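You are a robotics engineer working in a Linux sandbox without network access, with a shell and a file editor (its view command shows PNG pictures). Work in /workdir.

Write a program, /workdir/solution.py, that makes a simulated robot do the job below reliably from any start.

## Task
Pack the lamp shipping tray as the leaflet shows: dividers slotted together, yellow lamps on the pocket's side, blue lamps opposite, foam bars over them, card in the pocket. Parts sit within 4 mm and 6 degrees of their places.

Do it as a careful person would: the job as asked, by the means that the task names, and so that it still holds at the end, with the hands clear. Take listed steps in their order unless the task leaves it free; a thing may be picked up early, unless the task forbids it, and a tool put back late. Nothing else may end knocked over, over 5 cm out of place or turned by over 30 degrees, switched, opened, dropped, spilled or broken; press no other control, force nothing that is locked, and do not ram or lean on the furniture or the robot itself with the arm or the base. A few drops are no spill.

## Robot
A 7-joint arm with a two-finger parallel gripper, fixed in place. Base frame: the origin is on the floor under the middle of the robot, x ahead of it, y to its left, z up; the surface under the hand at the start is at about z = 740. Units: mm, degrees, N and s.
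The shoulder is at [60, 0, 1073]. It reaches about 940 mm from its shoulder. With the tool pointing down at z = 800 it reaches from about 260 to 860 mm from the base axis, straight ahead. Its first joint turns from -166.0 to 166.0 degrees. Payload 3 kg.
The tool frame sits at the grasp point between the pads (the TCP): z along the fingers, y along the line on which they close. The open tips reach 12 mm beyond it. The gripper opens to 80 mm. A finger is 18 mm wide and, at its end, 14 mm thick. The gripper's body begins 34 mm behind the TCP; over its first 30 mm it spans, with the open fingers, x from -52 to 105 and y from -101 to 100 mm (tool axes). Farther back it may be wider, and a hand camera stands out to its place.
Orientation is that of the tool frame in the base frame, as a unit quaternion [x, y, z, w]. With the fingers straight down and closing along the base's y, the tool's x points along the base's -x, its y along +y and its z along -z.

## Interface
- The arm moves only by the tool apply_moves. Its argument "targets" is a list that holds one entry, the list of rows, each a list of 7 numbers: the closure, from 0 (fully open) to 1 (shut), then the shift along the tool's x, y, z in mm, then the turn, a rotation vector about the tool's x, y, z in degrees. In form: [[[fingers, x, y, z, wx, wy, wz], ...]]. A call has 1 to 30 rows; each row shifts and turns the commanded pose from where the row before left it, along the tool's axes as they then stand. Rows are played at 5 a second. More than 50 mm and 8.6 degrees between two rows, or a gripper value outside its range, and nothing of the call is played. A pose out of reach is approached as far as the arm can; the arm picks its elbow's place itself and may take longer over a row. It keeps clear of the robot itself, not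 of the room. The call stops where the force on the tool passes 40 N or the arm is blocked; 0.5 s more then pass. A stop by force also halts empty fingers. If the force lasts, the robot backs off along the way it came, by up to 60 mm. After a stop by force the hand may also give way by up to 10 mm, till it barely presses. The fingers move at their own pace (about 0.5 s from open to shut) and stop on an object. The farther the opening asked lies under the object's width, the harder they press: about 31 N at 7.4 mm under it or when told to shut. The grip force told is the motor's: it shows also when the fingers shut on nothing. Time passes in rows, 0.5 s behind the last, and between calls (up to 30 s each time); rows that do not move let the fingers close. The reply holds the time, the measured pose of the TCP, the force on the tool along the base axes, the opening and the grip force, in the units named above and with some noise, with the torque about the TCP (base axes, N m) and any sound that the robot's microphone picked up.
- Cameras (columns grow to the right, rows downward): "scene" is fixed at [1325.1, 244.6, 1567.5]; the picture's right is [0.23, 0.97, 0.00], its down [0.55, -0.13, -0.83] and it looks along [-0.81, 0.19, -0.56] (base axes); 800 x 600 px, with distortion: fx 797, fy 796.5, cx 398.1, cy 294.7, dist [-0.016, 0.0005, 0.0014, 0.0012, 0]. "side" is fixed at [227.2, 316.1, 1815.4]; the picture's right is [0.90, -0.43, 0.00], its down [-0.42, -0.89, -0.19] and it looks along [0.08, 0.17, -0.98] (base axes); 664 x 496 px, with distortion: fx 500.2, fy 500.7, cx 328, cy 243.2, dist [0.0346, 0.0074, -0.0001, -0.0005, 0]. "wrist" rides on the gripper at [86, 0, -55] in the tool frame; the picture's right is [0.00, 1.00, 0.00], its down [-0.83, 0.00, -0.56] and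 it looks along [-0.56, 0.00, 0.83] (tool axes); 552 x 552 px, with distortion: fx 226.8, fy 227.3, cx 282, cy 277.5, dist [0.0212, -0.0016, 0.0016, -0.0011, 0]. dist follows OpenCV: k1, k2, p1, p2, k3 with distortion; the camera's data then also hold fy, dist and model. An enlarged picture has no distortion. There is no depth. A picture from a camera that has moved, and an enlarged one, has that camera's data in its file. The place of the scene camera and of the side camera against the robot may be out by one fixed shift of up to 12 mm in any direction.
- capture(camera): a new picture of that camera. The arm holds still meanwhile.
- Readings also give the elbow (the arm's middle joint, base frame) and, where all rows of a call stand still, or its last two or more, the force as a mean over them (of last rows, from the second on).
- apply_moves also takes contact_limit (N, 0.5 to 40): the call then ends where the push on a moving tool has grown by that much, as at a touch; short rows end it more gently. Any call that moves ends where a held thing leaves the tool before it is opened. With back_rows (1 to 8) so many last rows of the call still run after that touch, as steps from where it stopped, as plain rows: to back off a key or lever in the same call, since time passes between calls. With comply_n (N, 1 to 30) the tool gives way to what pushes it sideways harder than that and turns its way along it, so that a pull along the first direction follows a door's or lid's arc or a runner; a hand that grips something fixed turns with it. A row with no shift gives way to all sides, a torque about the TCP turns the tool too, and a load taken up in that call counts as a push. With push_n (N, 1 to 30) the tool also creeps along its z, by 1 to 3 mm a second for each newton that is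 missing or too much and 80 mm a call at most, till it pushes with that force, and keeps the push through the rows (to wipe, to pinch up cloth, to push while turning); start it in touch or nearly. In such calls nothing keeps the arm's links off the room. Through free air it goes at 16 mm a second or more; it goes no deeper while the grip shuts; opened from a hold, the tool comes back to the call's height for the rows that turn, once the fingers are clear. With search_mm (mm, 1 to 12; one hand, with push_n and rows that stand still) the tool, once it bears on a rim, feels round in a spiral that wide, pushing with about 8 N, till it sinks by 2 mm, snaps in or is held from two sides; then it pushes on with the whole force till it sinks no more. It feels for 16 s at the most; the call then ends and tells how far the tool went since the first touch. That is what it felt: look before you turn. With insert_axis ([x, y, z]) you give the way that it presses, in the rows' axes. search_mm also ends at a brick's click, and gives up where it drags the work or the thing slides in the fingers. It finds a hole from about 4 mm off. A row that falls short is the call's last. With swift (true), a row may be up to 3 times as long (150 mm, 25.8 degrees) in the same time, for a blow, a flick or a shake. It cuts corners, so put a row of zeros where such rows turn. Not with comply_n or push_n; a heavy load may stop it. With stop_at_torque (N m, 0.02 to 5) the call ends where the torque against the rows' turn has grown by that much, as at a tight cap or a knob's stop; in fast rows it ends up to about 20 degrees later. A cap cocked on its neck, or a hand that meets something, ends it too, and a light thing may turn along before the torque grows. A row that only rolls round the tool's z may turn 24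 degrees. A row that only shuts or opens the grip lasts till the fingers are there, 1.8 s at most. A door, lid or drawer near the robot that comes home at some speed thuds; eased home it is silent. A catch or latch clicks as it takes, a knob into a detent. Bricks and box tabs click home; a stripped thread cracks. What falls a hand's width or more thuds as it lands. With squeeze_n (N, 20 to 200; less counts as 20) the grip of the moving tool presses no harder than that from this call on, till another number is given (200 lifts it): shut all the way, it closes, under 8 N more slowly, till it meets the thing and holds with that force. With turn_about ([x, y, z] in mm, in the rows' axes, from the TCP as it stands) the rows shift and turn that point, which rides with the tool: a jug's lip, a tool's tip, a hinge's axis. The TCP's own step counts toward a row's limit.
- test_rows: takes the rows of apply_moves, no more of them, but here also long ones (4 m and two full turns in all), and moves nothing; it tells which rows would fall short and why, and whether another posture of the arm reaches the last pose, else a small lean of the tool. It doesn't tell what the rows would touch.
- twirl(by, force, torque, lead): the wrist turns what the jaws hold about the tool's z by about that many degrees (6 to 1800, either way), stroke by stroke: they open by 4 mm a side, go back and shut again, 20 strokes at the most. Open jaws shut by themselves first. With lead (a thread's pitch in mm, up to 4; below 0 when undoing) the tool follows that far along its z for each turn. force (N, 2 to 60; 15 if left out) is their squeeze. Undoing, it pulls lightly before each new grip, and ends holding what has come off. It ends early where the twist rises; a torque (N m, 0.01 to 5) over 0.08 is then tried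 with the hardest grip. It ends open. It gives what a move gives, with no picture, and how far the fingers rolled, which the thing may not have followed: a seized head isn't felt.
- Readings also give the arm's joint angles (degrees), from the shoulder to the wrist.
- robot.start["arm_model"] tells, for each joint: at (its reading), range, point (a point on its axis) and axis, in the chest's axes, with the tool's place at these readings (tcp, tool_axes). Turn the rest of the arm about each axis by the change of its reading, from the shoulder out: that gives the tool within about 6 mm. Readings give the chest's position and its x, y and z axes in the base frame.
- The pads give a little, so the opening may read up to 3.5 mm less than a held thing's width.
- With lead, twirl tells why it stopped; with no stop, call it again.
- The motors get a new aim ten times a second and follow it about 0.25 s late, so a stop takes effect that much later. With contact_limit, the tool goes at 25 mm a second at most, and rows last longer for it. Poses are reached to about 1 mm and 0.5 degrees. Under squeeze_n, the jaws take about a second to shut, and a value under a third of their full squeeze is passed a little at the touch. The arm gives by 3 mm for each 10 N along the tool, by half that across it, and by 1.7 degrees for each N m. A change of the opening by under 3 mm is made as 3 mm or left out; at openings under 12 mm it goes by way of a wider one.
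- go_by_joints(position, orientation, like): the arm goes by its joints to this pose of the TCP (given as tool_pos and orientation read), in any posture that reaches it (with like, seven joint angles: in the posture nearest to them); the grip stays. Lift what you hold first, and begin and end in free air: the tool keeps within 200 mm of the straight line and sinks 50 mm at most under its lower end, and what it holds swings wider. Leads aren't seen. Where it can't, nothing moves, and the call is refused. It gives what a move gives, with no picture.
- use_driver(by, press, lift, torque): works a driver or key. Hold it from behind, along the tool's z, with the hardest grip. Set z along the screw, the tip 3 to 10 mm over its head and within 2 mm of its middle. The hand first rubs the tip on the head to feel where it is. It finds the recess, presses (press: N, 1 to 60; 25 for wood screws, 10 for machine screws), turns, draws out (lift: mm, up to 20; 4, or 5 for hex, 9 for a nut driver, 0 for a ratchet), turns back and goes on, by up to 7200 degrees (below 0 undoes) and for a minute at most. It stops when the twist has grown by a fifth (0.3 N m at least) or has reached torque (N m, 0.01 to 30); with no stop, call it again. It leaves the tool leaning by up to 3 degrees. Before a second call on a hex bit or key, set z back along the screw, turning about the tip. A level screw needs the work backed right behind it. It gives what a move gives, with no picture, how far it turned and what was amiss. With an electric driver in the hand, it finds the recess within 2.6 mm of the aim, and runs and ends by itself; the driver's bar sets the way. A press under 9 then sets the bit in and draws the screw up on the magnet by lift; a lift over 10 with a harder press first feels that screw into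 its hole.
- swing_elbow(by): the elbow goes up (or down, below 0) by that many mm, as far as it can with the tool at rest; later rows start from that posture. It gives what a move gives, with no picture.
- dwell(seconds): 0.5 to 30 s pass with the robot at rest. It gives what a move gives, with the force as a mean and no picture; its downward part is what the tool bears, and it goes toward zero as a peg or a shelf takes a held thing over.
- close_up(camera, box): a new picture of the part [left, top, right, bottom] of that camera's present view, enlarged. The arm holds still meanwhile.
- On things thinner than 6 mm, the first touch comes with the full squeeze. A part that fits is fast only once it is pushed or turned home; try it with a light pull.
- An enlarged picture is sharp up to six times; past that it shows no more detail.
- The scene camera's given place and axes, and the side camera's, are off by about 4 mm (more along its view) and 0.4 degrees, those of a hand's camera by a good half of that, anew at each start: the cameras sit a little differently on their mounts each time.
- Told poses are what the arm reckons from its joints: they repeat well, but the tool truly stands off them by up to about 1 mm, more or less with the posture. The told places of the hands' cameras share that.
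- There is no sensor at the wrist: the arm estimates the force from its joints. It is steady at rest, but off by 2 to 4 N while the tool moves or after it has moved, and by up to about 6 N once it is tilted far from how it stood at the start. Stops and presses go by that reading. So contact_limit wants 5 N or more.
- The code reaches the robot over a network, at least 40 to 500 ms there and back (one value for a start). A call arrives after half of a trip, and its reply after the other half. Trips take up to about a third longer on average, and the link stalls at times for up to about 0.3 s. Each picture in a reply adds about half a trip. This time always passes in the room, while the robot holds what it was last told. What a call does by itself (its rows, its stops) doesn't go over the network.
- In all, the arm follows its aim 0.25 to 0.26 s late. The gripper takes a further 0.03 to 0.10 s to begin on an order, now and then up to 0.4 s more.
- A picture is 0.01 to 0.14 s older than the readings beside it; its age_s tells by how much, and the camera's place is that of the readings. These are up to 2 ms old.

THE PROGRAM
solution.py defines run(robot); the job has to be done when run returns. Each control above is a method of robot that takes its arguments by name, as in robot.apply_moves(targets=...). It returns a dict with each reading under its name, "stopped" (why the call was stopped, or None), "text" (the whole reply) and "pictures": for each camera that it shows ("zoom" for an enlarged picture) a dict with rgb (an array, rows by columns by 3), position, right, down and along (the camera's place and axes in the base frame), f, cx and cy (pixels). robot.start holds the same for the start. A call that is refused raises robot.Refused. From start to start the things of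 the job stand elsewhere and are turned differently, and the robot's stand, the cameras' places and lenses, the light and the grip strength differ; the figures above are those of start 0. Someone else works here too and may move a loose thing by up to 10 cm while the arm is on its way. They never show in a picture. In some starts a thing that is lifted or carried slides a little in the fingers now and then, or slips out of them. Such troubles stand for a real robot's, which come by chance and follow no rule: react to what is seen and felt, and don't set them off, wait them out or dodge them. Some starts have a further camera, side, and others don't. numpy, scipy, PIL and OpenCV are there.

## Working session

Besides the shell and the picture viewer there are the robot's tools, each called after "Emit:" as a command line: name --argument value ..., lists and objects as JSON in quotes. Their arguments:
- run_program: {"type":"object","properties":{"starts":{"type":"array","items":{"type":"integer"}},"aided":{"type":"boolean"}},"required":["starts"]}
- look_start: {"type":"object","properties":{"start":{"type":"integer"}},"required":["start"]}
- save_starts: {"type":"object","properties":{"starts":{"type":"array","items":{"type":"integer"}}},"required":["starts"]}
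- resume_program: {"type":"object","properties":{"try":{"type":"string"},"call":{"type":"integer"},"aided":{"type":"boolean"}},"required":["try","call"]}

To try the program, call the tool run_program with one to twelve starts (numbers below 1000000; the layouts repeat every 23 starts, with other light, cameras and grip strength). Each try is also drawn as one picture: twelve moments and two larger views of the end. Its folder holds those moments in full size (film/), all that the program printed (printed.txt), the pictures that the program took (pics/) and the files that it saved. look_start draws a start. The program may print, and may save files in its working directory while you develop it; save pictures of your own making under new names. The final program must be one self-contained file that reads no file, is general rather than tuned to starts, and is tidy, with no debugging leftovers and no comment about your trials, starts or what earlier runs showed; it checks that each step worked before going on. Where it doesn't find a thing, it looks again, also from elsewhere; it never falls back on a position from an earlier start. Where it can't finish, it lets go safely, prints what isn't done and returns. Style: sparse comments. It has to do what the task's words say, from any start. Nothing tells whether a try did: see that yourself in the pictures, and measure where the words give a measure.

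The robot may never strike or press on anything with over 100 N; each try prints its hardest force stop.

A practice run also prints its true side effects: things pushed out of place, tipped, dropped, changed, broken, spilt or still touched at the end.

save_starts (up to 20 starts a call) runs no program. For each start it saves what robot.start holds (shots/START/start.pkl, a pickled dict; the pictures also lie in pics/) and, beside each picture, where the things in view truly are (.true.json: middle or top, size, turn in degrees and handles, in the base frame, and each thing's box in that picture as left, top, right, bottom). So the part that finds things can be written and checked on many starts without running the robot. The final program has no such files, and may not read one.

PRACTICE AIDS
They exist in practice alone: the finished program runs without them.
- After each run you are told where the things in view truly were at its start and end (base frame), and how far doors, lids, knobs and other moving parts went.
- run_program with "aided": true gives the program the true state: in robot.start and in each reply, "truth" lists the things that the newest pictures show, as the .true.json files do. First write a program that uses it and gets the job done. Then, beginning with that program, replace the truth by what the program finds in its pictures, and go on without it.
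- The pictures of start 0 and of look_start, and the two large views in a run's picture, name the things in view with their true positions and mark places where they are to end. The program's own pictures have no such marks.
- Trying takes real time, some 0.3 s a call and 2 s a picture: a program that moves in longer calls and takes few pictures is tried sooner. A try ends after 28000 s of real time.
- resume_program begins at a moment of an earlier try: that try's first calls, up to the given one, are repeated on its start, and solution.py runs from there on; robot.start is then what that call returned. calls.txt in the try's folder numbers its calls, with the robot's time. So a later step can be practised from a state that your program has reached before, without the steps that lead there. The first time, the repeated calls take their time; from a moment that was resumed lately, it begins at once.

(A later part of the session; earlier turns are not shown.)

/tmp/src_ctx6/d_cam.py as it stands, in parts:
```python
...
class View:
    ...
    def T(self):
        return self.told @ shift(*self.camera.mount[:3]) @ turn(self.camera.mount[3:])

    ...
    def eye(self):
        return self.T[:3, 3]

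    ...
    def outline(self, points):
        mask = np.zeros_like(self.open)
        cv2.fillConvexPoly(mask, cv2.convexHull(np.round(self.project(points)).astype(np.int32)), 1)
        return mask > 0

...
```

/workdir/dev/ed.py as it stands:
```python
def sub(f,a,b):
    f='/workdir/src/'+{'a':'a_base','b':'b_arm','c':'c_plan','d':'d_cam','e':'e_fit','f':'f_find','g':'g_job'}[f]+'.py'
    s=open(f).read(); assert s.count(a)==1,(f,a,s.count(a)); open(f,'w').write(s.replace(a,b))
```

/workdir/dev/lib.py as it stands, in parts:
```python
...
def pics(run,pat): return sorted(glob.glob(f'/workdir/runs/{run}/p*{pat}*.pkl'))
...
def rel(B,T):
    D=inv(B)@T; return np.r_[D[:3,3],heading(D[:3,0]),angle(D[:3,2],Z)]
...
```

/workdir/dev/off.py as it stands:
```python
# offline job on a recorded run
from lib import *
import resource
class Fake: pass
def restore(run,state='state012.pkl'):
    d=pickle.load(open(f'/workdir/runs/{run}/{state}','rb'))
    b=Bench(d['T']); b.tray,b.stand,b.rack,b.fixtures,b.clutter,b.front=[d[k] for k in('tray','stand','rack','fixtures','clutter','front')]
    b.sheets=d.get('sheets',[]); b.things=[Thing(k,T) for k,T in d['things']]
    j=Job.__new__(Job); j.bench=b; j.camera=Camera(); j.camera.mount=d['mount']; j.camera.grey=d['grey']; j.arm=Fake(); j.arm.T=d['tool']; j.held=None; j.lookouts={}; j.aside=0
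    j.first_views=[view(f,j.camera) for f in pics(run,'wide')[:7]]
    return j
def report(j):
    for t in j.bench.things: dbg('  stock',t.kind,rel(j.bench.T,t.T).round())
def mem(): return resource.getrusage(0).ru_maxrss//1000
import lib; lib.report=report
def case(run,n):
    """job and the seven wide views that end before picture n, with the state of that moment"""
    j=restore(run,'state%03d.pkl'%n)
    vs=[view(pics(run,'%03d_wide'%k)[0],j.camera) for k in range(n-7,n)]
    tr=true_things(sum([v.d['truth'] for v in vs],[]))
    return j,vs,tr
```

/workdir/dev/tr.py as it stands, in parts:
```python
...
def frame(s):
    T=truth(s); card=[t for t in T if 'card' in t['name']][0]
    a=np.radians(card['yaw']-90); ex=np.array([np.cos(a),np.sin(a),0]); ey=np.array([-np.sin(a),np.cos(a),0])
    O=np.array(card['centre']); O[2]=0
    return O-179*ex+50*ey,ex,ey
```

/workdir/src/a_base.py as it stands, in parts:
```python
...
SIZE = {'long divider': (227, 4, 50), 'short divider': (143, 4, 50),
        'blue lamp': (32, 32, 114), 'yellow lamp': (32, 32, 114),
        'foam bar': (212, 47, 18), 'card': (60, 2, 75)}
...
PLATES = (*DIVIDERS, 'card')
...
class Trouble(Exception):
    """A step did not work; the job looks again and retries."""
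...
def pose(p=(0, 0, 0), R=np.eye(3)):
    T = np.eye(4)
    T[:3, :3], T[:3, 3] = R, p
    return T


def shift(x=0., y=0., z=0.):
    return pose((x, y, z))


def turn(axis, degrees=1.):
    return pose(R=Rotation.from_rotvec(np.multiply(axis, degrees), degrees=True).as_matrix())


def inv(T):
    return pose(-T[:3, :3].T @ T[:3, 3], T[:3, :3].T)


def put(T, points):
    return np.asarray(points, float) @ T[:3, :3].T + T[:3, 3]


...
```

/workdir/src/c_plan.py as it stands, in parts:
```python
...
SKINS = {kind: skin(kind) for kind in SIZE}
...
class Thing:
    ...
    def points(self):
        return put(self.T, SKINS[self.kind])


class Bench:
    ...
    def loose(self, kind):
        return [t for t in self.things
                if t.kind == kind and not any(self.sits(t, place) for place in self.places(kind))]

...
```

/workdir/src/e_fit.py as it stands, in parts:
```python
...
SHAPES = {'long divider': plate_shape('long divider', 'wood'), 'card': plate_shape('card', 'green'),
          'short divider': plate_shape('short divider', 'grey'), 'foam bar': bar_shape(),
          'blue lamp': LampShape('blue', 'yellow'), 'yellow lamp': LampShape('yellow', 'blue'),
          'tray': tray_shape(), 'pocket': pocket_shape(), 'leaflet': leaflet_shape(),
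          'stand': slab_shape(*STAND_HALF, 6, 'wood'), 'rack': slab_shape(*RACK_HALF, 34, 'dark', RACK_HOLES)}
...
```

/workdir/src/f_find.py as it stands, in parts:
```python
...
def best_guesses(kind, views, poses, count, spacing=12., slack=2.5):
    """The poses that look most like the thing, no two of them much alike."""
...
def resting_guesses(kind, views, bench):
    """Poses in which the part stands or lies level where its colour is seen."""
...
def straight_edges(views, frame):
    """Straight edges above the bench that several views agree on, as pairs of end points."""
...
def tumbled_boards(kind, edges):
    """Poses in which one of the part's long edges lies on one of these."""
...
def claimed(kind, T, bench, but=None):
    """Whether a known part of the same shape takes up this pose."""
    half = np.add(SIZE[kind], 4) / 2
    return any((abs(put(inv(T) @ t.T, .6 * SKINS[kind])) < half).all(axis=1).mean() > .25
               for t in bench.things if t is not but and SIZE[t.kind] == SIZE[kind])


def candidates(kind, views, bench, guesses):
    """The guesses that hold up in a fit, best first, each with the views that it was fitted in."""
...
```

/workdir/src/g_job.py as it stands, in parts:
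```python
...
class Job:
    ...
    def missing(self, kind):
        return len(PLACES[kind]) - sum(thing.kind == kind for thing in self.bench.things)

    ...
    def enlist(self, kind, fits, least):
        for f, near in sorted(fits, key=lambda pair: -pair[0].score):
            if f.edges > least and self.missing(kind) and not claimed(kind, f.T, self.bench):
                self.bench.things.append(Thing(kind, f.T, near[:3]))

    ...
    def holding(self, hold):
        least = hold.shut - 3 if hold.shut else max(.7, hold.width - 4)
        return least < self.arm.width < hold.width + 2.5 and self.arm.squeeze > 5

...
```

View /workdir/v/d1.png

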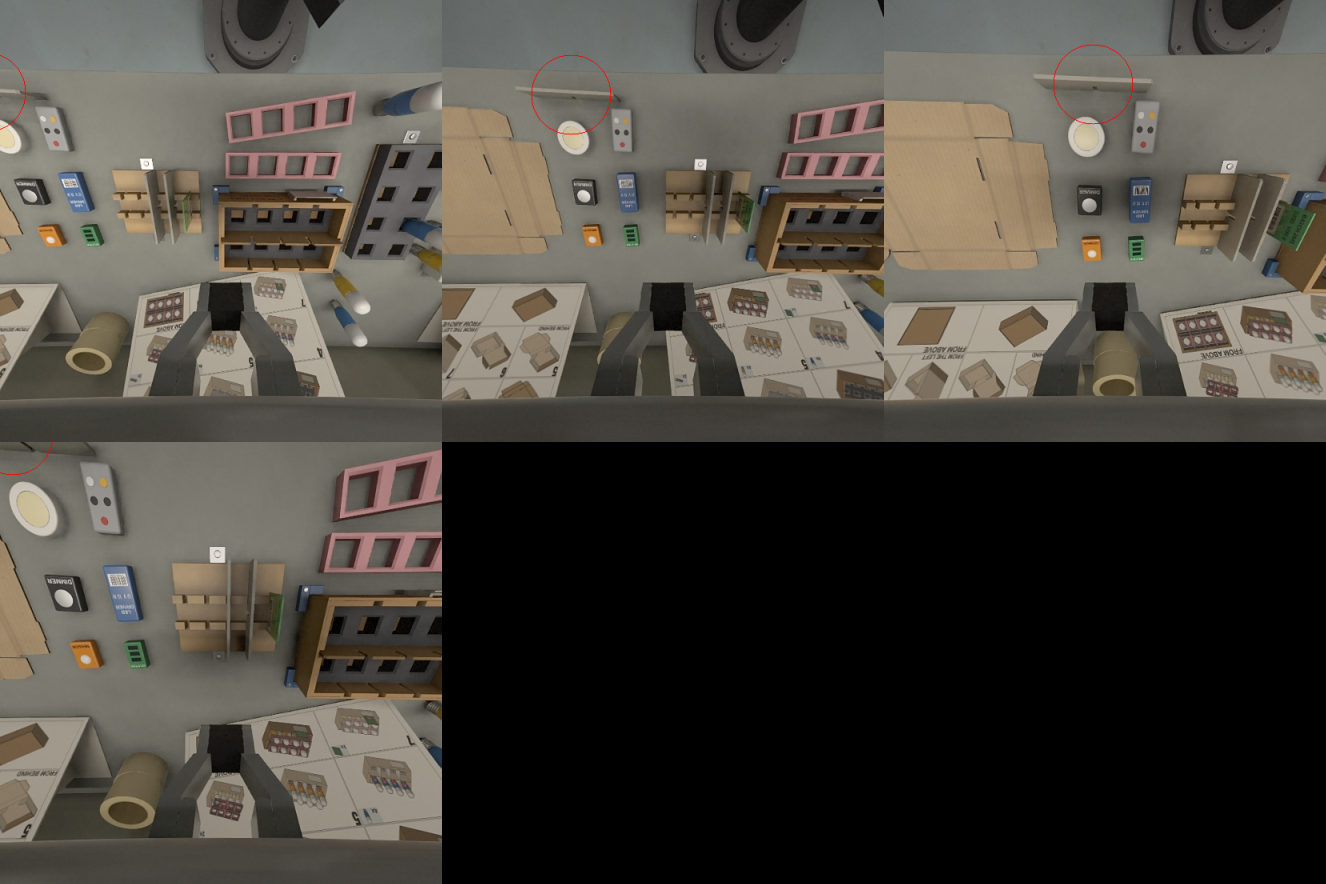

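```bash
cd /workdir && sed -n 112,186p src/d_cam.py; sed -n 158,200p src/g_job.py; grep -n "short divider \[" runs/047_start139/printed.txt | grep -v stock | awk -F'e' '{print}' | grep -E "e0\.(3[89]|[4-9])" | cut -c1-100
```

```text
        mean = smooth.mean(axis=2, keepdims=True)
        smooth = np.concatenate([mean, .9 * (smooth - mean)], axis=2)
        gx, gy = (cv2.Sobel(smooth, -1, *order, scale=1 / 8) for order in ((1, 0), (0, 1)))
        double = np.stack([(gx * gx - gy * gy).sum(axis=2), 2 * (gx * gy).sum(axis=2)], axis=-1)
        strength = np.sqrt(np.linalg.norm(double, axis=2))
        across = np.arctan2(double[..., 1], double[..., 0]) / 2
        v, u = np.indices(strength.shape, np.float32)
        sides = [cv2.remap(strength, u + s * np.cos(across), v + s * np.sin(across), cv2.INTER_LINEAR)
                 for s in (-1, 1)]
        bend = np.maximum(2 * strength - sides[0] - sides[1], 1e-6)
        crest = np.maximum(0, 1 - abs(sides[1] - sides[0]) / (2 * bend))
        floor = max(.004, 1.5 * np.median(strength))
        weight = crest * ramp(strength, floor, 3.5 * floor) * cv2.erode(self.open, np.ones((3, 3)))
        return (unit(double) * weight[..., None]).astype(np.float32)

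    def segments(self):
        """The rays to both ends of each long straight edge."""
        logs = self.logs(.14)
        layers = (logs.mean(axis=2), logs[..., 0] - logs[..., 2], logs[..., 0] - logs[..., 1])
        found = [cv2.createLineSegmentDetector(quant=1.5).detect(np.clip(140 + 110 * layer, 0, 255).astype(np.uint8))[0]
                 for layer in layers]
        uv = np.concatenate([np.reshape([] if ends is None else ends, (-1, 2, 2)) for ends in found])
        v, u, _ = self.locate(np.linspace(uv[:, 0], uv[:, 1], 9))
        support = np.linalg.norm(self.edges(1)[v, u], axis=2).mean(axis=0)
        uv = uv[(np.linalg.norm(uv[:, 1] - uv[:, 0], axis=1) > 16) & (support > .25)]
        rays = np.concatenate([(uv - self.centre) / self.f, np.ones((len(uv), 2, 1))], axis=2)
        for _ in range(3):
            rays[..., :2] += (uv - self.pixels(rays)) / self.f
        return unit(rays) @ self.T[:3, :3].T

    def without(self, known):
        """A copy that lacks the colours of known things, given as pairs of colour and points."""
        rest = copy.copy(self)
        rest.colours = self.colours.copy()
        for colour, points in known:
            rest.colours[grown(self.outline(points), 3), COLOURS.index(colour)] = 0
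        return rest

    def since(self, earlier):
        """A copy with only those colours and edges that an earlier picture from the same place lacks."""
        now, old = (blur(view.logs(.14), 1.) for view in (self, earlier))
        around = np.ones((3, 3))
        change = np.maximum(now - cv2.dilate(old, around), cv2.erode(old, around) - now).max(axis=2)
        changed = binary_opening(change > .05, around)
        news = copy.copy(self)
        news.colours = self.colours * grown(changed, 3)[..., None]
        news.thin_edges = self.thin_edges * grown(changed, 9)[..., None]
        return news


class HandCamera(Camera):
    def __init__(self, arm):
        super().__init__()
        self.arm = arm
        self.full = View(arm.robot.start['pictures']['wrist'], self)
        self.on_tool = inv(arm.T) @ self.full.told

    def tool_pose(self, eye, azimuth, lean):
        """The tool's pose that puts the camera at eye."""
        T = fingers_down(azimuth, lean)
        return moved(T, eye - (T @ self.on_tool)[:3, 3])

    def take(self, points=None):
        """A picture, enlarged to the points if any are given."""
        side = size = self.full.size[0]
        if points is not None:
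            uv = np.clip(self.full.pixels(put(inv(self.arm.T @ self.on_tool), points)), 0, side)
            size = int(np.clip(np.ptp(uv, axis=0).max() + 16, side / 3, side))
        if size > .85 * side:
            picture = self.arm.robot.capture(camera='wrist')['pictures']['wrist']
        else:
            left, top = np.clip((uv.min(axis=0) + uv.max(axis=0) - size) / 2, 0, side - size).astype(int)
            box = [int(left), int(top), int(left) + size, int(top) + size]
            picture = self.arm.robot.close_up(camera='wrist', box=box)['pictures']['zoom']
        return View(picture, self, self.arm.T, self.arm.width)

    def find(self, kind, views, earlier=()):
        """Finds the parts of a kind: first those that rest level, then any that have tumbled."""
        bench, rest = self.bench, self.unexplained(kind, views)
        poses = resting_guesses(kind, rest, bench)
        fits = candidates(kind, views, bench, best_guesses(kind, rest, poses, self.missing(kind) + 4, 25))
        self.enlist(kind, fits, .45)
        if kind == 'short divider' and earlier and self.missing(kind):
            views = list(map(View.since, views, earlier))
        for _ in range(self.missing(kind)):
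            rest = self.unexplained(kind, views)
            rest = list(map(View.since, rest, earlier)) or rest
            if kind in LAMPS:
                poses = tumbled_lamps(kind, rest, bench.T)
            else:
                poses = tumbled_boards(kind, straight_edges(rest, bench.T))
                poses = np.concatenate([poses, resting_guesses(kind, rest, bench)])
            poses = poses[(poses @ np.c_[.9 * corners(SIZE[kind]), np.ones(8)].T)[:, 2].min(axis=1) > bench.top - 10]
            fits += candidates(kind, views, bench, best_guesses(kind, rest, poses, 10))
            self.enlist(kind, fits, .45)
            if not self.missing(kind):
                break
        self.enlist(kind, fits, .38)

    def take_stock(self, views):
        """Finds every part that is not in its place yet."""
        bench = self.bench
        loose = [thing for kind in PLACES for thing in bench.loose(kind)]
        bench.things = [thing for thing in bench.things if thing not in loose]
        for kind in filter(self.missing, PLACES):
            self.find(kind, views, self.first_views)
        bench.clutter = map_clutter(views, bench)
        if any(map(self.missing, PLACES)):
            report(self)  #D
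            further = self.overview(FURTHER_LOOKOUTS, 320)
            for kind in filter(self.missing, PLACES):
                self.find(kind, further)
            bench.clutter = map_clutter(views, bench)
        report(self)  #D

    def nearby(self, kind, view, T, but=None):
        """Fits of such a part where the view shows one resting near T."""
        poses = resting_guesses(kind, [view], self.bench)
12:       short divider [278. -50.  31.  90.   0.] e0.54 c0.73
13:       short divider [245. -51.  31.  90.   0.] e0.54 c0.66
14:       short divider [212. -50.  31.  90.   0.] e0.54 c0.51
73:       short divider [245. -50.  31.  90.   0.] e0.53 c0.67
74:       short divider [278. -50.  31.  90.   0.] e0.54 c0.73
75:       short divider [212. -50.  31.  90.   0.] e0.54 c0.54
151:       short divider [245. -51.  31.  90.   0.] e0.52 c0.66
152:       short divider [212. -50.  31.  90.   0.] e0.54 c0.53
156:       short divider [212. -50.  31.  90.   1.] e0.54 c0.53
158:       short divider [-674.  259.  155. -109.  108.] e0.61 c0.61
160:       short divider [-615. -116.   30.  -66.  153.] e0.43 c0.72
165:       short divider [-505. -104.   29.   88.  152.] e0.38 c0.30
166:       short divider [-491.  -90.    1.   90.   76.] e0.38 c0.63
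209:       short divider [212. -50.  31.  90.   0.] e0.54 c0.67
210:       short divider [245. -50.  31.  90.   0.] e0.57 c0.64
214:       short divider [-580.   38.   68.   -3.   33.] e0.46 c0.64
215:       short divider [-616.   50.   25.   -2.    0.] e0.47 c0.77
216:       short divider [-608.   57.   35.   -8.   33.] e0.48 c0.71
217:       short divider [-616.   49.   30.   -3.    9.] e0.53 c0.76
218:       short divider [-571.   52.   25.   -0.    0.] e0.43 c0.79
219:       short divider [-590.   54.   38.   -8.   31.] e0.48 c0.72
220:       short divider [-599.   48.   31.   -3.    9.] e0.52 c0.77
221:       short divider [-603.   59.   24.   -3.   19.] e0.50 c0.74
222:       short divider [-619.   60.   23.   -2.   19.] e0.52 c0.73
223:       short divider [-572.   37.   67.   -4.   33.] e0.45 c0.61
257:       short divider [-54.  -3.  59.  90.   0.] e0.56 c0.76
258:       short divider [-0. -2. 59. 90.  0.] e0.54 c0.76
262:       short divider [-586. -113.   33. -111.   47.] e0.43 c0.02
263:       short divider [-580.  -98.   42. -107.   43.] e0.44 c0.06
268:       short divider [-597. -129.   19.  -95.   37.] e0.44 c0.00
269:       short divider [-27.  -1.  83. -90.  90.] e0.55 c0.52
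270:       short divider [-609.  -95.   38. -126.  105.] e0.42 c0.39
316:       short divider [-55.   1.  59.  90.   0.] e0.39 c0.22
320:       short divider [-55.  -2.  59.  90.   0.] e0.61 c0.49
321:       short divider [-0. -2. 59. 90.  0.] e0.59 c0.61
330:       short divider [-54.  -3.  59.  90.   0.] e0.55 c0.75
331:       short divider [ 1. -2. 59. 90.  0.] e0.54 c0.77
384:       short divider [ 1. -2. 59. 90.  0.] e0.59 c0.79
385:       short divider [-54.  -2.  59.  90.   0.] e0.60 c0.77
389:       short divider [-593.   49.   30.   -1.    8.] e0.50 c0.77
390:       short divider [-616.   53.   25.  179.    0.] e0.44 c0.78
391:       short divider [-601.   50.   29.   -2.    9.] e0.50 c0.77
392:       short divider [-604.   61.   33.   -4.   29.] e0.43 c0.71
393:       short divider [-617.   49.   30.   -2.    7.] e0.51 c0.76
395:       short divider [-579.   48.   32.   -1.    7.] e0.50 c0.77
396:       short divider [-619.   60.   23.   -2.   19.] e0.49 c0.73
397:       short divider [-600.   53.   25.  180.    0.] e0.43 c0.78
398:       short divider [-593.   39.   67.   -2.   33.] e0.46 c0.63
414:       short divider [-54.  -3.  59.  90.   0.] e0.55 c0.76
415:       short divider [ 1. -3. 59. 90.  0.] e0.54 c0.76
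420:       short divider [-26.  -1.  83. -90.  90.] e0.56 c0.50
471:       short divider [-54.   5.  59.  90.   0.] e0.47 c0.42
472:       short divider [ 1. -1. 59. 90.  0.] e0.49 c0.54
505:       short divider [-54.  -3.  59.  90.   0.] e0.55 c0.74
506:       short divider [ 1. -2. 59. 90.  0.] e0.53 c0.76
559:       short divider [ 1. -2. 59. 90.  0.] e0.59 c0.80
560:       short divider [-54.  -3.  59.  90.   0.] e0.59 c0.77
564:       short divider [ 609.  158.   21. -179.   35.] e0.50 c0.67
565:       short divider [-580.   39.   67.   -3.   33.] e0.45 c0.62
566:       short divider [-617.   60.   22.    0.   18.] e0.51 c0.74
567:       short divider [-597.   39.   64.   -2.   32.] e0.45 c0.63
568:       short divider [ 621.  164.   14. -177.   40.] e0.52 c0.62
569:       short divider [-578.   47.   33.   -0.    6.] e0.50 c0.77
570:       short divider [-601.   60.   23.   -2.   18.] e0.49 c0.75
571:       short divider [-600.   52.   25.   -1.    0.] e0.44 c0.78
572:       short divider [-622.   62.   20.   -2.   18.] e0.50 c0.73
573:       short divider [-563.   39.   64.  176.   33.] e0.42 c0.61
```

```bash
cd /workdir && cat src/c_plan.py
```

```text
# ---------------------------------------------------------------- room for the hand

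def box_points(low, high, step=6.):
    grid = lattice(*[span(a, b, step) for a, b in zip(low, high)])
    return grid[(np.isclose(grid, low) | np.isclose(grid, high)).any(axis=1)]


def ring(radius, z, n=16):
    a = np.arange(n) * 2 * np.pi / n
    return np.stack([radius * np.cos(a), radius * np.sin(a), np.full(n, z)], axis=1)


def skin(kind):
    if kind in LAMPS:
        return np.vstack([ring(16, z) for z in span(-57, 46, 8)] + [ring(13, 52), ring(6, 57)])
    half = np.array(SIZE[kind]) / 2
    return box_points(-half, half)


SKINS = {kind: skin(kind) for kind in SIZE}
TRAY_SKIN = np.vstack([box_points((-118.5, y0, 4), (118.5, y1, RIM))
                       for y0, y1 in ((-76.5, -65.8), (65.8, 76.5))]
                      + [box_points((x0, -66, 4), (x1, 66, RIM))
                         for x0, x1 in ((-118.5, -107.8), (107.8, 118.5))]
                      + [box_points((-92, -86, 20), (-18, -77, 63))]
                      + [box_points((x - 18, y - 14, 0), (x + 18, y + 14, 16))
                         for x in (-115, 115) for y in (-76, 76)])
CUBE = lattice((0, 1), (0, 1), (0, 1))
WRIST_BOX = np.array([[[-50.] * 3, [50.] * 3]])
ROBOT_STAND = box_points((-200, -120, 690), (165, 220, 745), 20)


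def hand_boxes(width):
    """Five boxes round the gripper's body and the camera, then the fingers from their tips up."""
    boxes = [((-22, -101, -64), (22, 101, -34)), ((-32, -101, -126), (32, 101, -54)),
             ((-52, -20, -92), (0, 20, -41)), ((0, -18, -110), (114, 18, -44)),
             ((-50, -50, -262), (50, 50, -126))]
    h = width / 2
    for x, thick, z0, z1 in ((9, 14, -7, 12), (10, 19, -16, -7), (11, 26, -34, -16)):
        boxes += [((-x, h, z0), (x, h + thick, z1)), ((-x, -h - thick, z0), (x, -h, z1))]
    return np.array(boxes, float)


def box_corners(boxes):
    return (boxes[:, :1] + CUBE * np.diff(boxes, axis=1)).reshape(-1, 3)


def own_box(kind):
    return np.array([[-.5], [.5]]) * SIZE[kind]


def gap(points, T, boxes, far=16.):
    """The least distance from the points to the boxes at pose T; below 0 inside them."""
    low, high = boxes.min(axis=(0, 1)) - far, boxes.max(axis=(0, 1)) + far
    bounds = put(T, low + CUBE * (high - low))
    for k in (2, 0, 1):
        points = points[(points[:, k] > bounds[:, k].min()) & (points[:, k] < bounds[:, k].max())]
    q = put(inv(T), points)
    q = q[((q > low) & (q < high)).all(axis=1), None]
    d = np.maximum(boxes[:, 0] - q, q - boxes[:, 1])
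    inside = np.minimum(d.max(axis=2), 0)
    return float((np.linalg.norm(np.maximum(d, 0), axis=2) + inside).min(initial=far))


class Thing:
    def __init__(self, kind, T, views=()):
        self.kind, self.T, self.views = kind, T, list(views)

    @property
    def tilt(self):
        return angle(self.T[:3, 2], Z)

    def points(self):
        return put(self.T, SKINS[self.kind])


class Bench:
    """What is known of the bench. Its frame lies under the tray, with -y towards the robot."""

    def __init__(self, T):
        self.T = self.tray = T
        self.things = []
        self.stand = self.rack = None
        self.sheets, self.fixtures, self.clutter = [], [], np.zeros((0, 3))
        self.failed_grasps = []
        self.front = -500

    @property
    def top(self):
        return self.T[2, 3]

    def places(self, kind):
        yaw = 90 if kind == 'short divider' else 0
        return [self.tray @ shift(*p) @ turn(Z, yaw) for p in PLACES[kind]]

    def sits(self, thing, place):
        off = put(inv(place), thing.T[:3, 3])
        if thing.kind == 'card':
            off[1] /= 2  # it leans in the pocket, and its top edge is what shows
        along = angle(thing.T[:3, 0], place[:3, 0]) if thing.kind not in LAMPS else 0
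        return np.linalg.norm(off) < 3.5 and thing.tilt < 5 and min(along, 180 - along) < 5

    def vacant(self, kind):
        return [place for place in self.places(kind)
                if not any(t.kind == kind and self.sits(t, place) for t in self.things)]

    def loose(self, kind):
        return [t for t in self.things
                if t.kind == kind and not any(self.sits(t, place) for place in self.places(kind))]

    def over_tray(self, thing):
        return (abs(put(inv(self.tray), thing.points())[:, :2]) < TRAY_INNER).all(axis=1).any()

    def solids(self, but=None):
        return [*self.fixtures, put(self.tray, TRAY_SKIN), *(t.points() for t in self.things if t is not but)]

    def obstacles(self, but=None):
        edge = put(self.T, lattice(span(-600, 700, 8), [self.front], (0, -15, -30)))
        return np.vstack([*self.solids(but), *self.sheets, self.clutter, edge, ROBOT_STAND])

    def above_top(self, points):
        """How far the points keep from the bench top, over it or in front of it."""
        q = put(inv(self.T), points)
        return float(np.maximum(q[:, 2], self.front - q[:, 1]).min())


class Room:
    """Judges poses of the hand against everything but the thing that it is to take."""

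    def __init__(self, bench, thing=None):
        self.bench, self.points, self.prices = bench, bench.obstacles(thing), {}

    def gap(self, T, boxes):
        return min(gap(self.points, T, group) for group in (boxes[:5], boxes[5:]))

    def clearance(self, T, width):
        boxes = hand_boxes(width)
        body, tips = (self.bench.above_top(put(T, box_corners(part))) for part in (boxes[:5], boxes[5:7]))
        return min(self.gap(T, boxes), tips + 8, body) if min(body, tips) > 0 else -1

    def wrist_room(self, q):
        links = [q['wrist'] - back * q['forearm'] for back in (0, 90)]
        return min(min(gap(self.points, shift(*p), WRIST_BOX) for p in links), self.bench.above_top(links) - 65)

    def price(self, T, width):
        """What speaks against a pose of the hand; infinite if it cannot be taken."""
        key = (T.tobytes(), width)
        if key not in self.prices:
            self.prices[key] = self.assess(T, width)
        return self.prices[key]

    def assess(self, T, width):
        if ((q := posture(T)) is None or (room := self.clearance(T, width)) < 1.5
                or (room := min(room, self.wrist_room(q))) < 1.5 or posture(raised(T, 110)) is None):
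            return np.inf
        failures = sum(distance(T, F) < 10 and np.allclose(T[:3, :3], F[:3, :3], atol=.15)
                       for F in self.bench.failed_grasps)
        strain = (max(0, q['stretch'] - 690, (430 - q['stretch']) / 4) + .3 * max(0, abs(q['roll'] + 45) - 115)
                  + .2 * max(0, abs(q['twist']) - 70) + 2 * max(0, 7 - q['bend']))
        return 50 * failures + .4 * max(0, 12 - room) ** 2 + strain if failures < 2 else np.inf

    def route(self, start, goal, width, load=None):
        """Poses that lead up, across and down again, or None."""
        def lowest(T):
            points = put(T, box_corners(hand_boxes(width)))
            if load:
                points = np.vstack([points, put(T @ inv(load[1]), corners(SIZE[load[0]]))])
            return points[:, 2].min()

        def free(poses):
            last = None
            for T in poses:
                q, room = posture(T), self.gap(T, hand_boxes(width))
                if load:
                    room = min(room, gap(self.points, T @ inv(load[1]), own_box(load[0])[None]))
                if room < 8 or q is None or self.wrist_room(q) < 0:
                    return False
                if last and max(abs(q[joint] - last[joint]) for joint in ('roll', 'twist')) > 35:
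                    return False
                last = q
            return True

        hubs = [put(self.bench.T, (x, y, 0)) for x, y in ((0, -170), (-200, -100), (200, -170))]
        detours = [None, *itertools.product(hubs, (.5, 0, 1))]
        for extra, detour in itertools.product((0, 50, 110, 170), detours):
            height = self.bench.top + CRUISE + extra
            stops = [raised(T, max(0, height - lowest(T))) for T in (start, goal)]
            if detour:
                direct = [stops[0], *blend(*stops)]
                middle = direct[round(detour[1] * (len(direct) - 1))].copy()
                middle[:2, 3] = detour[0][:2]
                stops.insert(1, middle)
            if free(T for P, Q in zip(stops, stops[1:]) for T in blend(P, Q, 25)):
                stops = [start, *stops, goal]
                return [T for P, Q in zip(stops, stops[1:]) if not np.allclose(P, Q, atol=.01)
                        for T in blend(P, Q, ease=True)]
        return None

    def carries(self, plan):
        G = plan.hold.G
        return self.route(plan.source @ G, plan.above @ G, plan.hold.width, (plan.thing.kind, G)) is not None


# ---------------------------------------------------------------- ways to hold the parts

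CRUISE = 145


class Hold:
    """The tool's pose in a part's frame and the openings for it. Short: how much sooner the tips may touch down."""

    def __init__(self, G, width, spare, cost, final=True, shut=0., short=0., slides=False):
        self.G, self.width, self.cost, self.final = G, width, cost, final
        self.shut, self.short, self.slides = shut, short, slides
        self.approach, self.release = width + 2 * spare, width + (4 if shut else 7)


def grips(kind):
    _, thick, height = SIZE[kind]
    found = []
    if kind in LAMPS:
        leans = (0, 12, 22, 32, 37, -15, -30, *np.outer((1, -1), (42, 55, 68, 80, 90, 110, 130, 150)).ravel(), 180)
        for lean, (z, dislike), spare, shallow in itertools.product(
                leans, ((32, 0), (38, 18), (5, 12), (-12, 24), (-43, 40)), (12, 6, 3.5), (0, 6)):
            G = shift(-shallow * np.sign(lean), 0, z) @ fingers_down(0, lean)
            if gap(SKINS[kind], G, hand_boxes(0)[:5]) > 4 and (not shallow or (50 < abs(lean) < 140 and spare < 12)):
                cost = .6 * min(abs(lean), 60) + 12 - spare + dislike + 2 * shallow
                found.append(Hold(G, thick if z > -30 else 24, spare, cost, abs(lean) < 45 and z > 30))
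    elif kind == 'foam bar':
        for x, lean in itertools.product((0, 54, -54), (0, 12, -12, 24, -24, 36, -36, 45, -45)):
            grip = shift(x, 0, height / 2 - 3 + max(0, abs(lean) - 12) / 8)
            cost = .3 * abs(x) + .6 * abs(lean)
            found.append(Hold(grip @ fingers_down(0, lean), thick, 7, cost, abs(lean) < 30, shut=29))
            found += [Hold(grip @ shift(y=y) @ fingers_down(90, lean), 20, 6, cost + 2 * abs(y), False, shut=9)
                      for y in ((0, 7, -7) if abs(lean) < 20 else (0,))]
    else:
        offsets = {'long divider': (0, 27, 40, 68, 81), 'short divider': (19, 30, 44, 52),
                   'card': (0, 10, 19)}[kind]
        for x, side, lean in itertools.product(offsets, (1, -1), (0, 12, 24, -12, 36, -24, -36)):
            G = shift(side * x, 0, height / 2 - 3) @ fingers_down(0, lean)
            found.append(Hold(G, thick, 8, (.8 if kind in DIVIDERS else .3) * x + .6 * abs(lean)))
    return found


HOLDS = {kind: sorted(grips(kind), key=lambda hold: hold.cost) for kind in SIZE}


def lies_flat(thing):
    return thing.kind in PLATES and abs(thing.T[2, 1]) > .8


def pinches(thing):
    """Holds across the height of a divider that lies about flat, with the fingertips down on the bench."""
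    if thing.kind == 'card' or not lies_flat(thing):
        return []
    slope = np.degrees(np.arcsin(thing.T[2, 2]))
    roll = slope - np.clip(.72 * slope, -6, 6)
    sin, cos = abs(np.sin(np.radians(roll))), np.cos(np.radians(roll))
    end, width, found = SIZE[thing.kind][0] / 2 - 5, 50 * cos + 4 * sin, []
    for x, half, spare in itertools.product(span(-end, end, 4.5), (0, 180), (7, 4)):
        G = shift(x) @ turn(X, roll) @ shift(y=7.5 - 25 * sin) @ turn(X, 90) @ turn(Z, half)
        found.append(Hold(G, width, spare, (x / 22) ** 2 + 7 - spare, False, width - 8, 7 + 40 * sin))
    return found


def presses(thing):
    """Holds in which the fingertips bear from above on a lying part, to slide it. Wide apart, they also turn it."""
    kind, T = thing.kind, thing.T
    if kind in LAMPS and abs(T[2, 2]) < .25:
        ways = [((0, 0, z), heading(T[:3, 2]) + a, width)
                for z, width in ((15, 32), (0, 12), (28, 12)) for a in (90, 270)]
    elif kind == 'foam bar' and T[2, 2] > .95:
        ways = [(p, heading(T[:3, 0]) + a, 0) for p in lattice(GROOVES, (0, 12, -12), [0]) for a in (90, 270)]
    elif kind in PLATES and abs(T[2, 1]) > .95:
        ways = []
        for a in range(0, 360, 45):
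            across = min(np.divide(SIZE[kind][::2], abs(put(turn(Z, a), Y)[:2]) + 1e-6))
            ways += [((0, 0, 0), heading(T[:3, 0]) + a, width) for width in (min(60, across - 22), 12)]
    else:
        return []
    found = []
    for (p, azimuth, width), lean in itertools.product(ways, (0, 14, -14, 30, -30)):
        tips = shift(*put(T, p) + min(SIZE[kind]) / 2 * Z) @ fingers_down(azimuth, lean)
        G = inv(T) @ tips @ shift(9 * np.sign(lean), 0, -12)
        found.append(Hold(G, width, 0, 5 * abs(lean) + (60 - width) / 2, False, slides=True))
    return sorted(found, key=lambda hold: hold.cost)


def twins(kind, T):
    """The poses in which a part looks the same as at T."""
    return [T @ turn(Z, a) for a in range(0, 360, 15 if kind in LAMPS else 180)]


def nearest_twin(kind, T, like):
    if kind in LAMPS:
        return pose(T[:3, 3], swung(like, like[:3, 2], T[:3, 2])[:3, :3])
    return max(twins(kind, T), key=lambda twin: twin[:3, 0] @ like[:3, 0])


def apart(kind, A, B):
    """How far a part's corners move between two poses."""
    points = corners(SIZE[kind])
    return float(np.linalg.norm(put(nearest_twin(kind, A, B), points) - put(B, points), axis=1).max())


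def cheapest(room, poses, hold, width, near):
    """The best of the part's poses and its price. The fingers never point up, nor the camera down."""
    tools = [raised(T @ hold.G, hold.short) for T in poses]
    effort = [turn_between(near, T) / 40 + 25 * abs(T[2, 1]) if T[2, 2] < .15 and T[2, 0] > -.75 else np.inf
              for T in tools]
    best = (np.inf, None)
    for k in np.argsort(effort):
        if effort[k] < best[0]:
            price = effort[k] + room.price(tools[k], width)
            if price < best[0]:
                best = (price, poses[k])
    return best


class Plan:
    """A part, how to hold it, and the poses in which it is taken and put down."""

    def __init__(self, cost=np.inf, thing=None, hold=None, source=None, target=None, final=False):
        self.cost, self.thing, self.hold, self.final = cost, thing, hold, final
        self.source, self.target = source, target

    def __bool__(self):
        return self.thing is not None

    @property
    def above(self):
        return raised(self.target, 85 if self.thing.kind in LAMPS else 62)


def plan_pick(room, thing, hold, near):
    cost, source = cheapest(room, twins(thing.kind, thing.T), hold, hold.approach, near)
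    return Plan(hold.cost + cost, thing, hold, source)


def plan_put(room, pick, targets, final):
    thing, hold = pick.thing, pick.hold
    targets = [T for target in targets for T in twins(thing.kind, target)]
    cost, target = cheapest(room, targets, hold, hold.release, pick.source @ hold.G)
    return Plan(pick.cost + cost, thing, hold, pick.source, target, final)


def plan_packing(room, thing, near, under=np.inf):
    """The best way to bring a part straight into a vacant place."""
    best = Plan(under)
    targets = [raised(T, DROP.get(thing.kind, 0)) for T in room.bench.vacant(thing.kind)]
    for hold in HOLDS[thing.kind]:
        if hold.final and hold.cost < best.cost:
            pick = plan_pick(room, thing, hold, near)
            if pick.cost < best.cost:
                best = min(best, plan_put(room, pick, targets, True), key=lambda plan: plan.cost)
    return best


def thinned(poses):
    kept = []
    for T in poses:
        if all(distance(T, K) > 45 or not np.allclose(T[:3, :3], K[:3, :3]) for K in kept):
            kept.append(T)
            yield T


def free_spots(bench, thing, lying, avoid=None):
    """Where a part can be put down, nearest first. A lying plate juts over the front edge."""
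    _, thick, height = SIZE[thing.kind]
    grid = functools.partial(lattice, np.arange(-520, 521, 20))
    if lying and thing.kind in PLATES:
        spots = [shift(x, bench.front + 16, thick / 2) @ turn(Z, yaw) @ turn(X, 90)
                 for x, yaw in grid(np.outer((1, -1), (12, 25, 45, 70, 90)).ravel()[:-1])]
    elif lying:
        spots = [shift(x, y, thick / 2) @ turn(Z, yaw) @ turn(Y, 90)
                 for x, y, yaw in grid(np.arange(bench.front + 75, 140, 30), range(0, 360, 45))]
    else:
        margin, turns = (65, (0,)) if thing.kind in LAMPS else (15, (0, 90))
        spots = [shift(x, y, height / 2) @ turn(Z, yaw)
                 for x, y, yaw in grid(np.arange(bench.front + margin, 140, 20), turns)]
        spots = [T for T in spots if put(T, corners(SIZE[thing.kind]))[:, 1].min() > bench.front + 8]
    others = bench.obstacles(thing)
    others = others[others[:, 2] > bench.top + 1]
    spots = sorted((bench.T @ T for T in spots), key=lambda T: distance(T, thing.T))
    inside = [(bench.tray, TRAY_OUTER), (bench.rack, RACK_HALF)]
    if avoid:
        inside.append((shift(*avoid.T[:3, 3]), max(SIZE[thing.kind]) / 2 + 150))
    free = (T for T in spots if gap(others, T, own_box(thing.kind)[None]) > 12
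            and not any(all(abs(put(inv(F), T[:3, 3])[:2]) < half) for F, half in inside))
    return itertools.islice(thinned(free), 120)


def packing_cost(room, kind, spot, near):
    """What it would cost to pack a part from another spot."""
    plan = plan_packing(room, Thing(kind, spot), near, 135)
    return plan.cost if plan else np.inf


def plan_regrasp(bench, thing, near, avoid=None):
    """A move to a free spot from which the part can then be packed, well away from a thing to avoid."""
    room, picks = Room(bench, thing), {}
    for hold in HOLDS[thing.kind] + pinches(thing):
        pick = plan_pick(room, thing, hold, near)
        if pick.cost < picks.get(hold.G.tobytes(), Plan()).cost:
            picks[hold.G.tobytes()] = pick
    picks = sorted(picks.values(), key=lambda pick: pick.cost)[:16]

    def plans(lying):
        steady = [pick for pick in picks if lying or pick.hold.G[2, 3] > -30]
        for spot in free_spots(bench, thing, lying, avoid) if steady else ():
            plan = min((plan_put(room, pick, [spot], False) for pick in steady), key=lambda plan: plan.cost)
            if np.isfinite(plan.cost):
                plan.cost += packing_cost(room, thing.kind, spot, near) + distance(spot, thing.T) / 30
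                if np.isfinite(plan.cost):
                    yield plan

    for lying in {'foam bar': [False], 'card': [True]}.get(thing.kind, [False, True]):
        found = plans(lying)
        while batch := sorted(itertools.islice(found, 8), key=lambda plan: plan.cost):
            if plan := next(filter(room.carries, batch), None):
                return plan
    return Plan()


def plan_clearing(bench, thing, near):
    """A move that takes a neighbouring part out of the hand's way, where that helps or nothing else can."""
    gaps = {other: gap(other.points(), thing.T, own_box(thing.kind)[None], 120)
            for kind in PLACES for other in bench.loose(kind) if other is not thing}
    neighbours = [other for other in sorted(gaps, key=gaps.get) if gaps[other] < 120]
    cleared = copy.copy(bench)
    cleared.things = [t for t in bench.things if t not in neighbours]
    if neighbours and (plan_packing(Room(cleared, thing), thing, near) or plan_regrasp(cleared, thing, near)
                       or not plan_slide(bench, thing, near)):
        return next(filter(None, (plan_regrasp(bench, other, near, thing) for other in neighbours)), Plan())
    return Plan()


def plan_slide(bench, thing, near):
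    """A slide under the fingertips to where the part can be taken, or else into the open."""
    kind, start, room = thing.kind, thing.T, Room(bench, thing)
    holds = [hold for hold in presses(thing) if np.isfinite(room.price(raised(start @ hold.G, 1), hold.width))]
    others = room.points[room.points[:, 2] > thing.points()[:, 2].min() + 3]

    def openness(T):
        return gap(others, T, own_box(kind)[None], 70)

    def way_to(target):
        least, best = min(8, openness(start) - 2.5), Plan()
        for hold in holds:
            way = [raised(T, 1) for T in blend(start @ hold.G, target @ hold.G, 12)]
            cost = hold.cost + len(way) / 2 + turn_between(start, target) * (.25 if hold.width > 12 else 1)
            if cost < best.cost and all(openness(T @ inv(hold.G)) > least for T in way):
                cost += max(room.price(T, hold.width) for T in way)
                if cost < best.cost:
                    best = Plan(cost, thing, hold, start, target)
        return best

    def at_edge():
        for spot in free_spots(bench, thing, True) if kind in PLATES else ():
            if packing_cost(room, kind, spot, near) < 110:
                same_side = max(twins(kind, spot), key=lambda T: T[2, 1] * start[2, 1])
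                yield raised(same_side, start[2, 3] - spot[2, 3])

    def around():
        """A lamp would roll away sideways, so it is only drawn along itself or turned on the spot."""
        headings = (0, 180, 8, 172, -8, 188) if kind in LAMPS else range(0, 360, 15)
        spots = [moved(start, d * put(turn(Z, heading(start[:3, 2]) + a), X))
                 for d in range(40, 260, 30) for a in headings]
        if kind in LAMPS:
            pivot = shift(*put(start, 15 * Z))
            spots += [pivot @ turn(Z, a) @ inv(pivot) @ start for a in np.outer((20, 35, 50, 70, 90), (1, -1)).ravel()]
        return [T for T in spots if put(inv(bench.T), T[:3, 3])[1] > bench.front + 60]

    def takeable(plan):
        return any(plan_pick(room, Thing(kind, plan.target), hold, near).cost < 100 for hold in HOLDS[kind])

    if not holds:
        return Plan()
    if found := list(itertools.islice(filter(None, map(way_to, at_edge())), 8)):
        return min(found, key=lambda plan: plan.cost)
    if kind in LAMPS:
        plans = sorted(filter(None, map(way_to, around())), key=lambda plan: plan.cost)
        if plan := next(filter(takeable, plans), None):
            return plan
    spots = [T for T in around() if openness(T) > min(60, openness(start) + 10)]
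    return next(filter(None, map(way_to, sorted(spots, key=lambda T: distance(T, start) / 20 - openness(T)))), Plan())
```

```bash
cd /workdir && cp -r src bak/src_ctx10a && python3 - <<'E'
import sys
sys.path.insert(0,'/workdir/dev')
from ed import sub
sub('f', '''def straight_edges(views, frame):
    """Straight edges above the bench that several views agree on, as pairs of end points."""
    found = []
    for (a, A), (b, B) in itertools.permutations([(view, view.segments()) for view in views], 2):
''', '''def straight_edges(views, frame, levels):
    """Straight edges that two views agree on, or that lie at one of the levels, as pairs of end points."""
    segments = [(view, view.segments()) for view in views]
    found = [view.eye + rays * (frame[2, 3] + z - view.eye[2]) / np.minimum(rays[..., 2:], -1e-3)
             for view, rays in segments for z in levels]
    for (a, A), (b, B) in itertools.permutations(segments, 2):
''')
sub('f', '''    """Whether a known part of the same shape takes up this pose."""
    half = np.add(SIZE[kind], 4) / 2
    return any((abs(put(inv(T) @ t.T, .6 * SKINS[kind])) < half).all(axis=1).mean() > .25
               for t in bench.things if t is not but and SIZE[t.kind] == SIZE[kind])
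''', '''    """Whether known parts of the same shape take up this pose or account for its outline."""
    half = np.add(SIZE[kind], 4) / 2
    alike = [t for t in bench.things if t is not but and SIZE[t.kind] == SIZE[kind]]
    if kind in PLATES and alike:
        gaps = cKDTree(np.vstack([t.points() for t in alike])).query(put(T, SHAPES[kind].sketch[:, :3]))[0]
        if np.mean(gaps < 7) > .6:
            return True
    return any((abs(put(inv(T) @ t.T, .6 * SKINS[kind])) < half).all(axis=1).mean() > .25 for t in alike)
''')
sub('g', '''        self.held = None

    # ------------------------------------------------------------ getting about
''', '''        self.last_seen = collections.defaultdict(list)
        self.held = None

    # ------------------------------------------------------------ getting about
''')
sub('g', '''        poses = resting_guesses(kind, rest, bench)
        fits = candidates(kind, views, bench, best_guesses(kind, rest, poses, self.missing(kind) + 4, 25))
        self.enlist(kind, fits, .45)
        if kind == 'short divider' and earlier and self.missing(kind):
''', '''        poses = resting_guesses(kind, rest, bench)
        fits = candidates(kind, views, bench, best_guesses(kind, rest, poses, self.missing(kind) + 4, 25))
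        self.enlist(kind, fits, .45)
        seen = np.reshape([T for T in self.last_seen[kind] if not claimed(kind, T, bench)], (-1, 4, 4))
        if self.missing(kind):
            fits += candidates(kind, views, bench, best_guesses(kind, rest, seen, self.missing(kind) + 2))
            self.enlist(kind, fits, .45)
        grey = SHAPES[kind].colour == 'grey'
        if grey and earlier and self.missing(kind):
''')
sub('g', '''                poses = tumbled_boards(kind, straight_edges(rest, bench.T))
                poses = np.concatenate([poses, resting_guesses(kind, rest, bench)])
''', '''                poses = tumbled_boards(kind, straight_edges(rest, bench.T, SIZE[kind][1:]))
                poses = np.concatenate([poses, resting_guesses(kind, rest, bench)])
            if grey and len(seen):  # with no colour to go by, far-off edges would mislead
                poses = poses[cKDTree(seen[:, :2, 3]).query(poses[:, :2, 3])[0] < 320]
''')
sub('g', '''        bench.things = [thing for thing in bench.things if thing not in loose]
''', '''        for thing in loose:
            self.lose_sight(thing)
''')
sub('g', '''    def find(self, kind, views, earlier=()):
''', '''    def lose_sight(self, thing):
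        self.bench.things.remove(thing)
        self.last_seen[thing.kind].append(thing.T)

    def find(self, kind, views, earlier=()):
''')
sub('g', '''        self.bench.things.remove(thing)
        self.held = plan
''', '''        self.lose_sight(thing)
        self.held = plan
''')
sub('g', '''        self.bench.things.remove(plan.thing)
''', '''        self.lose_sight(plan.thing)
''')
sub('g', '''        if found.edges < .25:
            raise Trouble(f'the {kind} is not where it was put')
''', '''        if found.edges < .25:
            self.last_seen[kind].append(T)
            raise Trouble(f'the {kind} is not where it was put')
''')
sub('g', '''        plan = self.held
        if plan and self.holding(plan.hold):
''', '''        plan = self.held
        if plan:
            self.last_seen[plan.thing.kind].append(self.arm.T @ inv(plan.G))
        if plan and self.holding(plan.hold):
''')
E
grep -n "lose_sight\|last_seen" src/g_job.py; cat dev/c2.py dev/c3.py; sed -i 's/j.held=None;/j.held=None; j.last_seen=collections.defaultdict(list);/' dev/off.py
```

```text
30:        self.last_seen = collections.defaultdict(list)
160:    def lose_sight(self, thing):
162:        self.last_seen[thing.kind].append(thing.T)
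170:        seen = np.reshape([T for T in self.last_seen[kind] if not claimed(kind, T, bench)], (-1, 4, 4))
199:            self.lose_sight(thing)
311:        self.lose_sight(thing)
400:            self.last_seen[kind].append(T)
415:        self.lose_sight(plan.thing)
444:            self.last_seen[plan.thing.kind].append(self.arm.T @ inv(plan.G))
from off import *
j=restore('042_start119','state045.pkl'); b=j.bench
th=b.loose('blue lamp')[0]
print('dist',np.linalg.norm((th.T[:3,3]-SHOULDER)[:2]),'shoulder',put(inv(b.T),SHOULDER),[rel(b.T,t.T)[:2].round().tolist() for t in b.loose('yellow lamp')])
def table(bench):
    room=Room(bench,th); out=collections.defaultdict(set)
    for hold in HOLDS[th.kind]:
        for T in twins(th.kind,th.T):
            tool=T@hold.G
            if tool[2,2]<.15 and tool[2,0]>-.75 and np.isfinite(p:=room.price(tool,hold.approach)):
                out[(int(rotvec((hold.G@FINGERS_DOWN)[:3,:3])[1].round()),int(hold.G[2,3]),int(hold.G[0,3]))].add(int(round(rel(b.T,T)[3])))
    return {k:sorted(v) for k,v in out.items()}
print(table(b))
c=copy.copy(b); c.things=[th]; print('no neighbours',table(c))
c.clutter=np.zeros((0,3)); print('no clutter',table(c))
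vs=j.first_views
E=straight_edges(vs,b.T); q=put(inv(b.T),E); d=unit(q[:,1]-q[:,0])
print(q[(abs(d[:,2])>.8)&(q[:,0,0]<-360)].round())
q=put(inv(b.T),b.clutter); m=(q[:,0]>-470)&(q[:,0]<-300)&(q[:,1]>20); print(q[m].min(0),q[m].max(0))
ims=[]
for v in vs[1:3]:
    uv=v.project(put(b.T,(-390,90,50))).astype(int); ims.append(cv2.resize(v.rgb[max(0,uv[1]-70):uv[1]+70,max(0,uv[0]-70):uv[0]+70],(420,420),interpolation=cv2.INTER_CUBIC))
show(ims,'c1',2,1)
from off import *
for run,st in (('042_start119','state045.pkl'),):
    j=restore(run,st); b=j.bench
    for n in range(9):
        t=time.time()
        try: p=j.choose('blue lamp')
        except Trouble as e: print(e); continue
        print(p.thing.kind,'F' if p.final else 'S' if p.hold.slides else 'R',round(p.cost),p.hold.G[:3,3],rotvec((p.hold.G@FINGERS_DOWN)[:3,:3]).round(),rel(b.T,p.source).round(),rel(b.T,p.target).round(),round(time.time()-t))
        if p.thing.kind=='blue lamp': b.failed_grasps+=[p.source@p.hold.G]*2
        else: p.thing.T=p.target
```

```bash
cd /workdir/dev && cat > d2.py <<'E'
from off import *
run='047_start139'
for n in (39,62,75,92,114):
  for mode in ('seen','far'):
    j=restore(run,'state%03d.pkl'%n); b=j.bench
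    vs=[view(pics(run,'%03d_wide'%k)[0],j.camera) for k in range(n-7,n)]
    k='short divider'
    for t in b.loose(k): j.lose_sight(t)
    j.last_seen[k]=[T for T in j.last_seen[k] if rel(b.T,T)[0]>100]
    j.last_seen[k]+=[b.T@shift(-54,0,59)@turn(Z,90)]
    j.last_seen[k]+=[b.T@shift(479,-239,25)] if mode=='seen' else [b.T@shift(379,-139,150)]
    t0=time.time(); j.find(k,vs,j.first_views)
    print(n,mode,[rel(b.T,t.T).round().tolist() for t in b.loose(k)],'missing',j.missing(k),round(time.time()-t0,1))
E
python3 d2.py; ls *.py | tr '\n' ' '; grep -l "case(" *.py
```

```text
39 seen [[245.0, -51.0, 31.0, 90.0, 0.0], [212.0, -50.0, 31.0, 90.0, 0.0], [480.0, -237.0, 25.0, -2.0, 0.0]] missing 0 3.8
39 far [[245.0, -51.0, 31.0, 90.0, 0.0], [212.0, -50.0, 31.0, 90.0, 0.0], [480.0, -237.0, 25.0, -2.0, 0.0]] missing 0 17.8
62 seen [[480.0, -237.0, 25.0, -2.0, 0.0]] missing 0 2.8
62 far [[480.0, -237.0, 25.0, -2.0, 0.0]] missing 0 12.9
75 seen [[480.0, -237.0, 25.0, -2.0, 0.0]] missing 0 2.7
75 far [[480.0, -237.0, 25.0, -2.0, 0.0]] missing 0 14.8
92 seen [[480.0, -237.0, 25.0, -2.0, 0.0]] missing 0 2.7
92 far [[480.0, -237.0, 25.0, -2.0, 0.0]] missing 0 12.6
114 seen [[480.0, -237.0, 25.0, -2.0, 0.0]] missing 0 2.9
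114 far [[480.0, -237.0, 25.0, -2.0, 0.0]] missing 0 13.7
aided_job.py b1.py b2.py b3.py b4.py b5.py b6.py base.py c1.py c2.py c3.py cal1.py cal2.py col.py d1.py d2.py drop.py e1.py e2.py e3.py e4.py ed.py ex1.py ex2.py fit0.py g1.py g10.py g11.py g12.py g2.py g3.py g4.py g5.py g6.py g7.py g8.py g9.py lampeval.py lay.py lay2.py leaf.py lib.py m1.py m2.py m3.py m4.py m5.py m6.py m7.py m8.py m9.py mc.py mont.py off.py only1.py p1.py p2.py p3.py p4.py p5.py p6.py plantest.py q1.py q10.py q11.py q2.py q3.py q4.py q5.py q6.py q7.py q8.py q9.py r1.py r2.py r3.py r4.py r5.py r6.py r7.py replay.py sag.py sl1.py sl2.py spy.py stockeval.py t1.py t2.py tr.py truthlib.py util.py m7.py
off.py
p5.py
p6.py
q8.py
q9.py
```

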